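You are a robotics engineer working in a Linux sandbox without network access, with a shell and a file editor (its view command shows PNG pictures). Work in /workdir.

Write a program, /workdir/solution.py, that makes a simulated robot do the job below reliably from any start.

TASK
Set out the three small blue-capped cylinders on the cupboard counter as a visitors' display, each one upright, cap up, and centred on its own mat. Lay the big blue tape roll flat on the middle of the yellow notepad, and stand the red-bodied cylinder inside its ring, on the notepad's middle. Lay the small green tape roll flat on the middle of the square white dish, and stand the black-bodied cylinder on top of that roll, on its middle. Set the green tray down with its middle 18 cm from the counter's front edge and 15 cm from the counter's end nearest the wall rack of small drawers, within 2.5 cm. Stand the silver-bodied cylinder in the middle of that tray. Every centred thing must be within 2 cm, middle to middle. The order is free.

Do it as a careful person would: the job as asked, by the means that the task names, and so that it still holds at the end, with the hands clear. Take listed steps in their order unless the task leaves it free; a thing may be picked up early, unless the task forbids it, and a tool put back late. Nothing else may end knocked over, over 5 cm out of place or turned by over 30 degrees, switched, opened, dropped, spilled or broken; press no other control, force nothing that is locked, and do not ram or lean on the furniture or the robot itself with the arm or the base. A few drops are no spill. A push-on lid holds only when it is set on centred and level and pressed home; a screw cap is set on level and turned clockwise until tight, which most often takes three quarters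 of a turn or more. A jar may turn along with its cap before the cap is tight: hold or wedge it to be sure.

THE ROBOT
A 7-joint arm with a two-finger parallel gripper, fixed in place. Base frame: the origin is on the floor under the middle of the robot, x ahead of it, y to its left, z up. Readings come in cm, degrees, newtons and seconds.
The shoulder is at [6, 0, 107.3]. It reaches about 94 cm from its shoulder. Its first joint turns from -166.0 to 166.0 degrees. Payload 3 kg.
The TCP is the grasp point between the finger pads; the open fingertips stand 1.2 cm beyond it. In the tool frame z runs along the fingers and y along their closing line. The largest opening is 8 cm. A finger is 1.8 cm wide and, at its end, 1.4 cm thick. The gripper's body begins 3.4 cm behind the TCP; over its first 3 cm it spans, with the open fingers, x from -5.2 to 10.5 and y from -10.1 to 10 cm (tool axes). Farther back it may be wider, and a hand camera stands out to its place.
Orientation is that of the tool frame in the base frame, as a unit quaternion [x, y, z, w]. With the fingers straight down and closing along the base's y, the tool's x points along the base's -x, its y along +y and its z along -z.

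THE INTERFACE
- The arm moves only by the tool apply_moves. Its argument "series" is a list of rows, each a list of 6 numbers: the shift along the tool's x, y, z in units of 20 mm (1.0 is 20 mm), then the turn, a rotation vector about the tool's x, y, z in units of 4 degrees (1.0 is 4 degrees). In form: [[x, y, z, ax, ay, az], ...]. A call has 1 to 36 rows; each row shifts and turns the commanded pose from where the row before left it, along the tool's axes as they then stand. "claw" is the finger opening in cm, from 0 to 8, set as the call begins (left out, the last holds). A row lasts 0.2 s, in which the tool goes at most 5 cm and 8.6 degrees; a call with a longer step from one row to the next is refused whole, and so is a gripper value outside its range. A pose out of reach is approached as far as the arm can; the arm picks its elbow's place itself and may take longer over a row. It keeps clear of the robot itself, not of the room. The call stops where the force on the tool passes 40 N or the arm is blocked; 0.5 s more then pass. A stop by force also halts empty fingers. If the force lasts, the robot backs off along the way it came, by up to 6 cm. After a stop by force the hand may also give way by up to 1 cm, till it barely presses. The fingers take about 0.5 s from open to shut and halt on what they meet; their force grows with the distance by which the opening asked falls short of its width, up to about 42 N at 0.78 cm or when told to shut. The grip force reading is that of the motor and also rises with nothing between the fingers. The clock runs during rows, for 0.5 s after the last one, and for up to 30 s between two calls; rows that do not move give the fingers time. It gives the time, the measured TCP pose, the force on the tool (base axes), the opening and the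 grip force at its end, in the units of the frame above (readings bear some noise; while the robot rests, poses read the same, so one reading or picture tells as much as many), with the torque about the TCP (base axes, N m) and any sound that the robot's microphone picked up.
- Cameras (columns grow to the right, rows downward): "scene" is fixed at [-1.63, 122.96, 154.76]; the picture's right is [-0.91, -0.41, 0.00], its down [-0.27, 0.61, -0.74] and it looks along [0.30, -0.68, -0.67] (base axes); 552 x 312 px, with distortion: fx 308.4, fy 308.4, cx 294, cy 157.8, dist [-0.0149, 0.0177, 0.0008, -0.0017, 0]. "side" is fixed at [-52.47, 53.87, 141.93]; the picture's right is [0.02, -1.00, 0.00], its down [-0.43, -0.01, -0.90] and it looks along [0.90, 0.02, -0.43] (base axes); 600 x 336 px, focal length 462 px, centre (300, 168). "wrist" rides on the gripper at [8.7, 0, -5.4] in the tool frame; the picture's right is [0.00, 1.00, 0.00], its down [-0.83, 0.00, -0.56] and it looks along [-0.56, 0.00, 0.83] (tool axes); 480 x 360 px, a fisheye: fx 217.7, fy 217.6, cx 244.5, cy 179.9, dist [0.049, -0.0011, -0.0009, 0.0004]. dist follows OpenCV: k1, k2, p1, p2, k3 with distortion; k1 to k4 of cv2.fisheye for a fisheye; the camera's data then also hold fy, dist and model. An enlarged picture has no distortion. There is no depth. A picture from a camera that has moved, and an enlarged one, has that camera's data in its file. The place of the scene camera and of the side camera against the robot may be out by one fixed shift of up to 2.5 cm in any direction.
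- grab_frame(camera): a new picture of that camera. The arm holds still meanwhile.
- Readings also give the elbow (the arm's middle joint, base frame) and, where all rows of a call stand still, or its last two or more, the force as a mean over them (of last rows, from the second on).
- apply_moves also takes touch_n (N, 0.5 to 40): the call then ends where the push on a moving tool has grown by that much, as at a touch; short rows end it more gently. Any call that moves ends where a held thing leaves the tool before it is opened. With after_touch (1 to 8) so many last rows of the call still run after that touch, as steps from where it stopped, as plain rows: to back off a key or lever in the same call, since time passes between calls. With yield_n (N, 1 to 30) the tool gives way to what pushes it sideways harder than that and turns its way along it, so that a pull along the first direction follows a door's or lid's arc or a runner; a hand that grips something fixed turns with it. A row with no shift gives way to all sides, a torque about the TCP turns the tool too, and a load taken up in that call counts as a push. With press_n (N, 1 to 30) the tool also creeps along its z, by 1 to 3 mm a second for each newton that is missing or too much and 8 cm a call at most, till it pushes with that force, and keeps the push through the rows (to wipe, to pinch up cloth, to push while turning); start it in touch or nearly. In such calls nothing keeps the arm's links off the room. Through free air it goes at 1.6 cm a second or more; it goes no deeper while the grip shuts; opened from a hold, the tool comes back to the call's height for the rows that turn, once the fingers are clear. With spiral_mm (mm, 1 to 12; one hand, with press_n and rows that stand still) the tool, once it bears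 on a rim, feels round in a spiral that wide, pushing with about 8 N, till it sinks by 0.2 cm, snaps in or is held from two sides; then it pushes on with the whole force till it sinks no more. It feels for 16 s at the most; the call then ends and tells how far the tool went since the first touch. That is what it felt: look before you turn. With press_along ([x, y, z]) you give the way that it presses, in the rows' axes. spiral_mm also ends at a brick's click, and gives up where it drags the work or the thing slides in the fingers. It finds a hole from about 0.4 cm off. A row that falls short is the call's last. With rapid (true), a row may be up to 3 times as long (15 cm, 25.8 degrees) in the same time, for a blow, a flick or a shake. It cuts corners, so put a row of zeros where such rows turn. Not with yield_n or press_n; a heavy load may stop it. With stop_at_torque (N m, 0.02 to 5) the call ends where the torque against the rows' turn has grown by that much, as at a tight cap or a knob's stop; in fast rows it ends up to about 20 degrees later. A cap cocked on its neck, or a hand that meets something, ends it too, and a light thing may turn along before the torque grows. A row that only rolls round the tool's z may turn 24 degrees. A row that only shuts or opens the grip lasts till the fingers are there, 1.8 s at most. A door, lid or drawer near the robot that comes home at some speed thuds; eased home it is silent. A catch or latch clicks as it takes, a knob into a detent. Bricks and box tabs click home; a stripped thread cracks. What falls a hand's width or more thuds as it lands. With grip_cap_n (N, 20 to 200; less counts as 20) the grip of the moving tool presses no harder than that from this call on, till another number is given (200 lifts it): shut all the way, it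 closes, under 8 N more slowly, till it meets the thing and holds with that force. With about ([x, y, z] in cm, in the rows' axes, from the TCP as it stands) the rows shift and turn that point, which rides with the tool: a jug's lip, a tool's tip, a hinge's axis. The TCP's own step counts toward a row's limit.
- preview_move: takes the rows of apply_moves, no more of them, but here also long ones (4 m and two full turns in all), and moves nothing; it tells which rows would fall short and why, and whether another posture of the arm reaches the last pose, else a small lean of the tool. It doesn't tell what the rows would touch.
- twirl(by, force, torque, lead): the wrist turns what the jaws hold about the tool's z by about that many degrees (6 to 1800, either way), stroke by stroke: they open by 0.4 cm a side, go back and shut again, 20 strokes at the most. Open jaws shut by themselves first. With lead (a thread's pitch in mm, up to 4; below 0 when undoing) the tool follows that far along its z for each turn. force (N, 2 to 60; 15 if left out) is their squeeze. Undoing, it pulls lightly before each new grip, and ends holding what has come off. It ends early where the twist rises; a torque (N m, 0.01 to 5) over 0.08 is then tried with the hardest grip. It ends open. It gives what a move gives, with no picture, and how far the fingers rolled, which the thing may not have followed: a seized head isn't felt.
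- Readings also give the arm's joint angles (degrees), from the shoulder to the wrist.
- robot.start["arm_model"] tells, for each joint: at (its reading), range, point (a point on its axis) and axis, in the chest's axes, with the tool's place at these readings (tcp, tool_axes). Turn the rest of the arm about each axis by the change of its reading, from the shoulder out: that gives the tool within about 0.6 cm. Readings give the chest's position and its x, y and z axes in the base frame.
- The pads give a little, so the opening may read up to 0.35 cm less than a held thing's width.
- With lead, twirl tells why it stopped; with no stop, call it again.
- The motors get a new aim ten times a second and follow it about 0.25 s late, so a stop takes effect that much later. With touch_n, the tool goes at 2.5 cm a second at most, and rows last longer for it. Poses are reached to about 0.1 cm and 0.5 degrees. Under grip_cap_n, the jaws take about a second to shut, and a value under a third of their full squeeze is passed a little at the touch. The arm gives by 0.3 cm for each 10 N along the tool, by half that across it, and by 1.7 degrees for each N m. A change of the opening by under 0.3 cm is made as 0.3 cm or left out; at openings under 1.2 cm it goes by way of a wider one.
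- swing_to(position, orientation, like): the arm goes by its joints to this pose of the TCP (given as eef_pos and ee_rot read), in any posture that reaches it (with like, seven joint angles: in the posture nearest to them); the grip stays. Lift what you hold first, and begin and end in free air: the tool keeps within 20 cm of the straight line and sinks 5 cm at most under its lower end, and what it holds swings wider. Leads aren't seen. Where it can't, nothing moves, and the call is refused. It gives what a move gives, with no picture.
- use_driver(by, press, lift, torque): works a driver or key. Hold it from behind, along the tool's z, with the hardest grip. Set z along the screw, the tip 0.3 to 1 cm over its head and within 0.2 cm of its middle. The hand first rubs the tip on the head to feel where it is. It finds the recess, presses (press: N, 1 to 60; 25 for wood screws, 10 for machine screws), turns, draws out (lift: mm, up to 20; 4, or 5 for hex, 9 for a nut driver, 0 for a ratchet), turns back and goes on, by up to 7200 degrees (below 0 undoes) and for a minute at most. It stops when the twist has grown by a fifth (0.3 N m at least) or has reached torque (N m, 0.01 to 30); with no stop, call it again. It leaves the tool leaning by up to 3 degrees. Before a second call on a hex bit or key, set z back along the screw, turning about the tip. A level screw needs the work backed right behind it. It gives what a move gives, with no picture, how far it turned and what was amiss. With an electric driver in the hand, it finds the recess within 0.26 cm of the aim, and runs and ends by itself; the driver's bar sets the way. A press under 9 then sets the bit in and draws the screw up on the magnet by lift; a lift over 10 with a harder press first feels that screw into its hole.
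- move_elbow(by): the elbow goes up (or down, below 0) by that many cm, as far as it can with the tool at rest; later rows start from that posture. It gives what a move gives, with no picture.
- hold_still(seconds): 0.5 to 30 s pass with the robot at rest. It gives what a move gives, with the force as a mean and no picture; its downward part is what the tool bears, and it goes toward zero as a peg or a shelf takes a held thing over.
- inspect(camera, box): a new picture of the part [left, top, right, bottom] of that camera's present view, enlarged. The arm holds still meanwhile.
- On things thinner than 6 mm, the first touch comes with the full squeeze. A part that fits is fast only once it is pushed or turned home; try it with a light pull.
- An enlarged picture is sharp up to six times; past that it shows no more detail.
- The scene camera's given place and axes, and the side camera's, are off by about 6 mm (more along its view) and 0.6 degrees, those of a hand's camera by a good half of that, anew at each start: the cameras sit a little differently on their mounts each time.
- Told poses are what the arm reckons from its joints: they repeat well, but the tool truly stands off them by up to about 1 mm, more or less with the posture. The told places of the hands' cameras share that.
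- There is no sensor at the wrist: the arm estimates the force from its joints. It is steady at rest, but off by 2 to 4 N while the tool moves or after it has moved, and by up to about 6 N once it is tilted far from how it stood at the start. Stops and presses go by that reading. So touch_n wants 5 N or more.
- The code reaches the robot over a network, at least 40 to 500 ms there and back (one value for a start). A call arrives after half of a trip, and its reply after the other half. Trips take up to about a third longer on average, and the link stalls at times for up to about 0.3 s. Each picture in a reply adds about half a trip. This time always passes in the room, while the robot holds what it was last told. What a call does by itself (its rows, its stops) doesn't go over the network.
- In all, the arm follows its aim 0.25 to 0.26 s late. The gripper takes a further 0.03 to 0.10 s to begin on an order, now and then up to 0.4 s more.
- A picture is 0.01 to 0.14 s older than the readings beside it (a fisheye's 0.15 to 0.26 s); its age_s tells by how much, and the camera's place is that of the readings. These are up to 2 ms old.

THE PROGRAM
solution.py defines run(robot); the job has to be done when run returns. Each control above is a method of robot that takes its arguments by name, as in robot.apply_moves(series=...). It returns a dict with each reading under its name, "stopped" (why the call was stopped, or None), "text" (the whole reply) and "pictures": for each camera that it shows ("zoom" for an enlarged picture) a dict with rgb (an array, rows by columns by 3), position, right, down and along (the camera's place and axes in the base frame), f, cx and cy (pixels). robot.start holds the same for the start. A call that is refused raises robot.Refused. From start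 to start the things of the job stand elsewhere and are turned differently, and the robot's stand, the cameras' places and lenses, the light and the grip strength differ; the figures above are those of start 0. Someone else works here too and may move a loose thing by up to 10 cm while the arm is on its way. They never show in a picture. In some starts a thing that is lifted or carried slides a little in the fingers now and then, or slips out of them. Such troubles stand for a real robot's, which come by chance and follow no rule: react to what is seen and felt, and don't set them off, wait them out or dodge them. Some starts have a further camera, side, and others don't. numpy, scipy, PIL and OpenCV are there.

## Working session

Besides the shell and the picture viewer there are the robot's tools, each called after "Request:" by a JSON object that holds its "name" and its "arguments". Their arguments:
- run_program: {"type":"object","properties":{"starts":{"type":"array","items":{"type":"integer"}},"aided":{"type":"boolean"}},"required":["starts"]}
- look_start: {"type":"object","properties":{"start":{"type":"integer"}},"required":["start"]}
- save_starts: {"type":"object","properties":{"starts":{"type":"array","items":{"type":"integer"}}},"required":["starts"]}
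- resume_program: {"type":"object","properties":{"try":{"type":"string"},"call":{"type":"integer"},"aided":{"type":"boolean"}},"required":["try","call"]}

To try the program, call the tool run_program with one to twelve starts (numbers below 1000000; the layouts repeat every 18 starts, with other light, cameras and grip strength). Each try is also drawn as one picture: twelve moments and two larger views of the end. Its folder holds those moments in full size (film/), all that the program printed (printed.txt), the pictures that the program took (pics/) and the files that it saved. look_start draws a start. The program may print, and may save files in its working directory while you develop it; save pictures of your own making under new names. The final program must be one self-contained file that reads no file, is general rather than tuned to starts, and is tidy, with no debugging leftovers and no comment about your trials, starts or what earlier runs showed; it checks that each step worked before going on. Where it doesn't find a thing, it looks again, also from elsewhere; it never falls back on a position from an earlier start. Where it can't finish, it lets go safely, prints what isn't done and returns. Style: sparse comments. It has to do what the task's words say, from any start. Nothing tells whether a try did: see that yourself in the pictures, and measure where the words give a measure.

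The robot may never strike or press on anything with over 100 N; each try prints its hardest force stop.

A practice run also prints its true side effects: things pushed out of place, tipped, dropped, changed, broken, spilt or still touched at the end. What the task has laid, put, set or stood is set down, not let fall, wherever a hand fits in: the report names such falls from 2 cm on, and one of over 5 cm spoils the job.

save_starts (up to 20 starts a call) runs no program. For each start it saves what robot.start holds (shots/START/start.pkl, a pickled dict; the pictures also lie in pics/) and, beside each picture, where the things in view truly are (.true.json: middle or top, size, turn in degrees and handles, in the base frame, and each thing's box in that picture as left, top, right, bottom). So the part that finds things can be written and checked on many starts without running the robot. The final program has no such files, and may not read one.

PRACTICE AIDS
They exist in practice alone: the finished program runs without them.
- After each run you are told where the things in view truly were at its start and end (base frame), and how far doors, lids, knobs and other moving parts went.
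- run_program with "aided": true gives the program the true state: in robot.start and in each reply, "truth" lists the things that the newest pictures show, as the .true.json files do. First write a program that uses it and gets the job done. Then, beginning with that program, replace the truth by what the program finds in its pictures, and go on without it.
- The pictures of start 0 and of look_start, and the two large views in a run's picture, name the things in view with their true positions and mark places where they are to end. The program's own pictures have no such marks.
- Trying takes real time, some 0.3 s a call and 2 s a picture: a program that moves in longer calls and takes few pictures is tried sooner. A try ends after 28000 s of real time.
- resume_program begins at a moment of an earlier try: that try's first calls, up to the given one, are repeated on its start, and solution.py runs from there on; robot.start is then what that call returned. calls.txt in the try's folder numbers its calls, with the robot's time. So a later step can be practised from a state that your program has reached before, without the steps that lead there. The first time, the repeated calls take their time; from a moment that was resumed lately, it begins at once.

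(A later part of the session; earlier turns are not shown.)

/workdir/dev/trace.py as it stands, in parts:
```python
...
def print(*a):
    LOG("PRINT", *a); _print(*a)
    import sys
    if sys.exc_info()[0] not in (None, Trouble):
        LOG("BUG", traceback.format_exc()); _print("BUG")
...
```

View /workdir/final_ends.png

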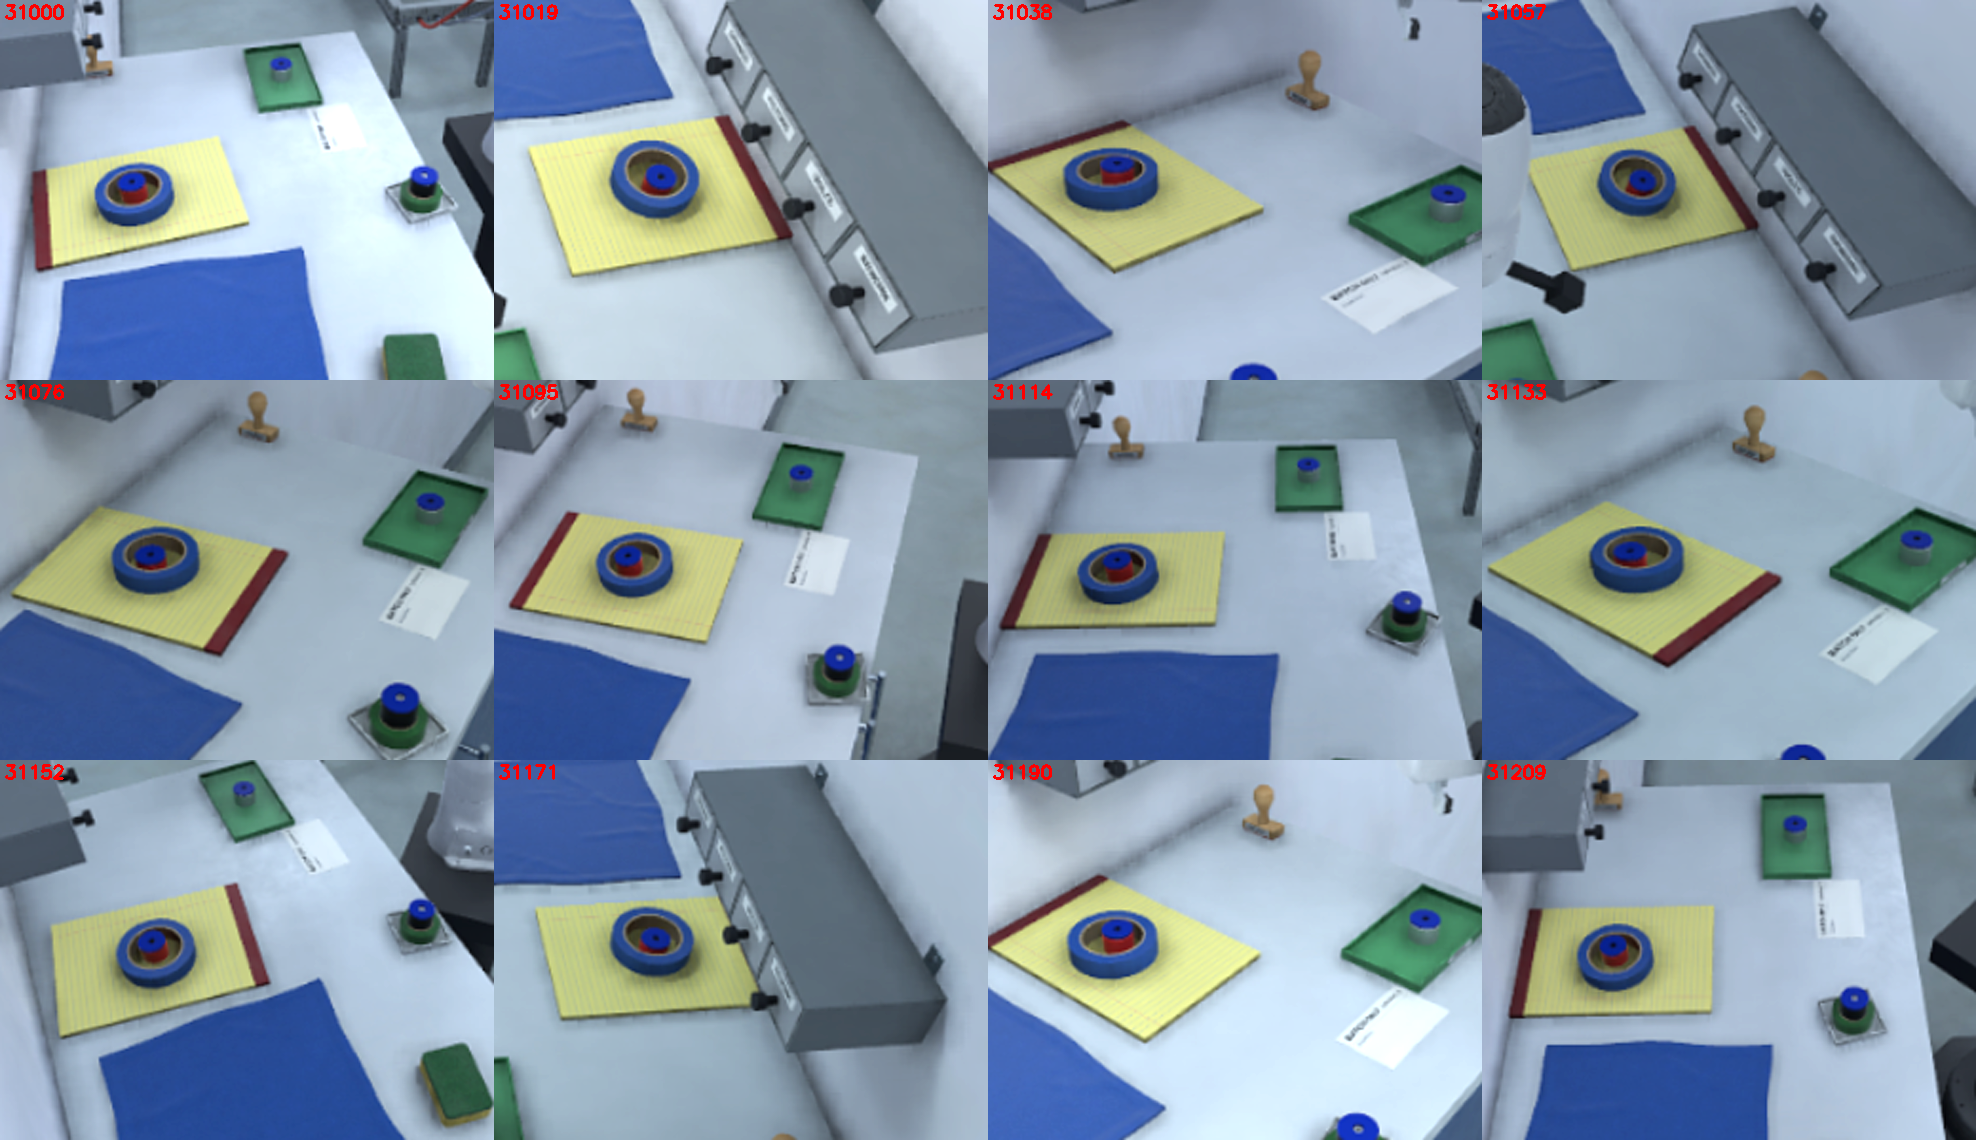

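```bash
cd /workdir && md5sum solution.py && python -c "import solution; print(callable(solution.run))" && grep -c "" solution.py && grep -n "^import\|^from" solution.py
```

```text
a93eaa41be4ec58359c1c89d63f2954c  solution.py
True
1699
7:import cv2
8:import numpy as np
9:from scipy import ndimage
10:from scipy.spatial.transform import Rotation
```

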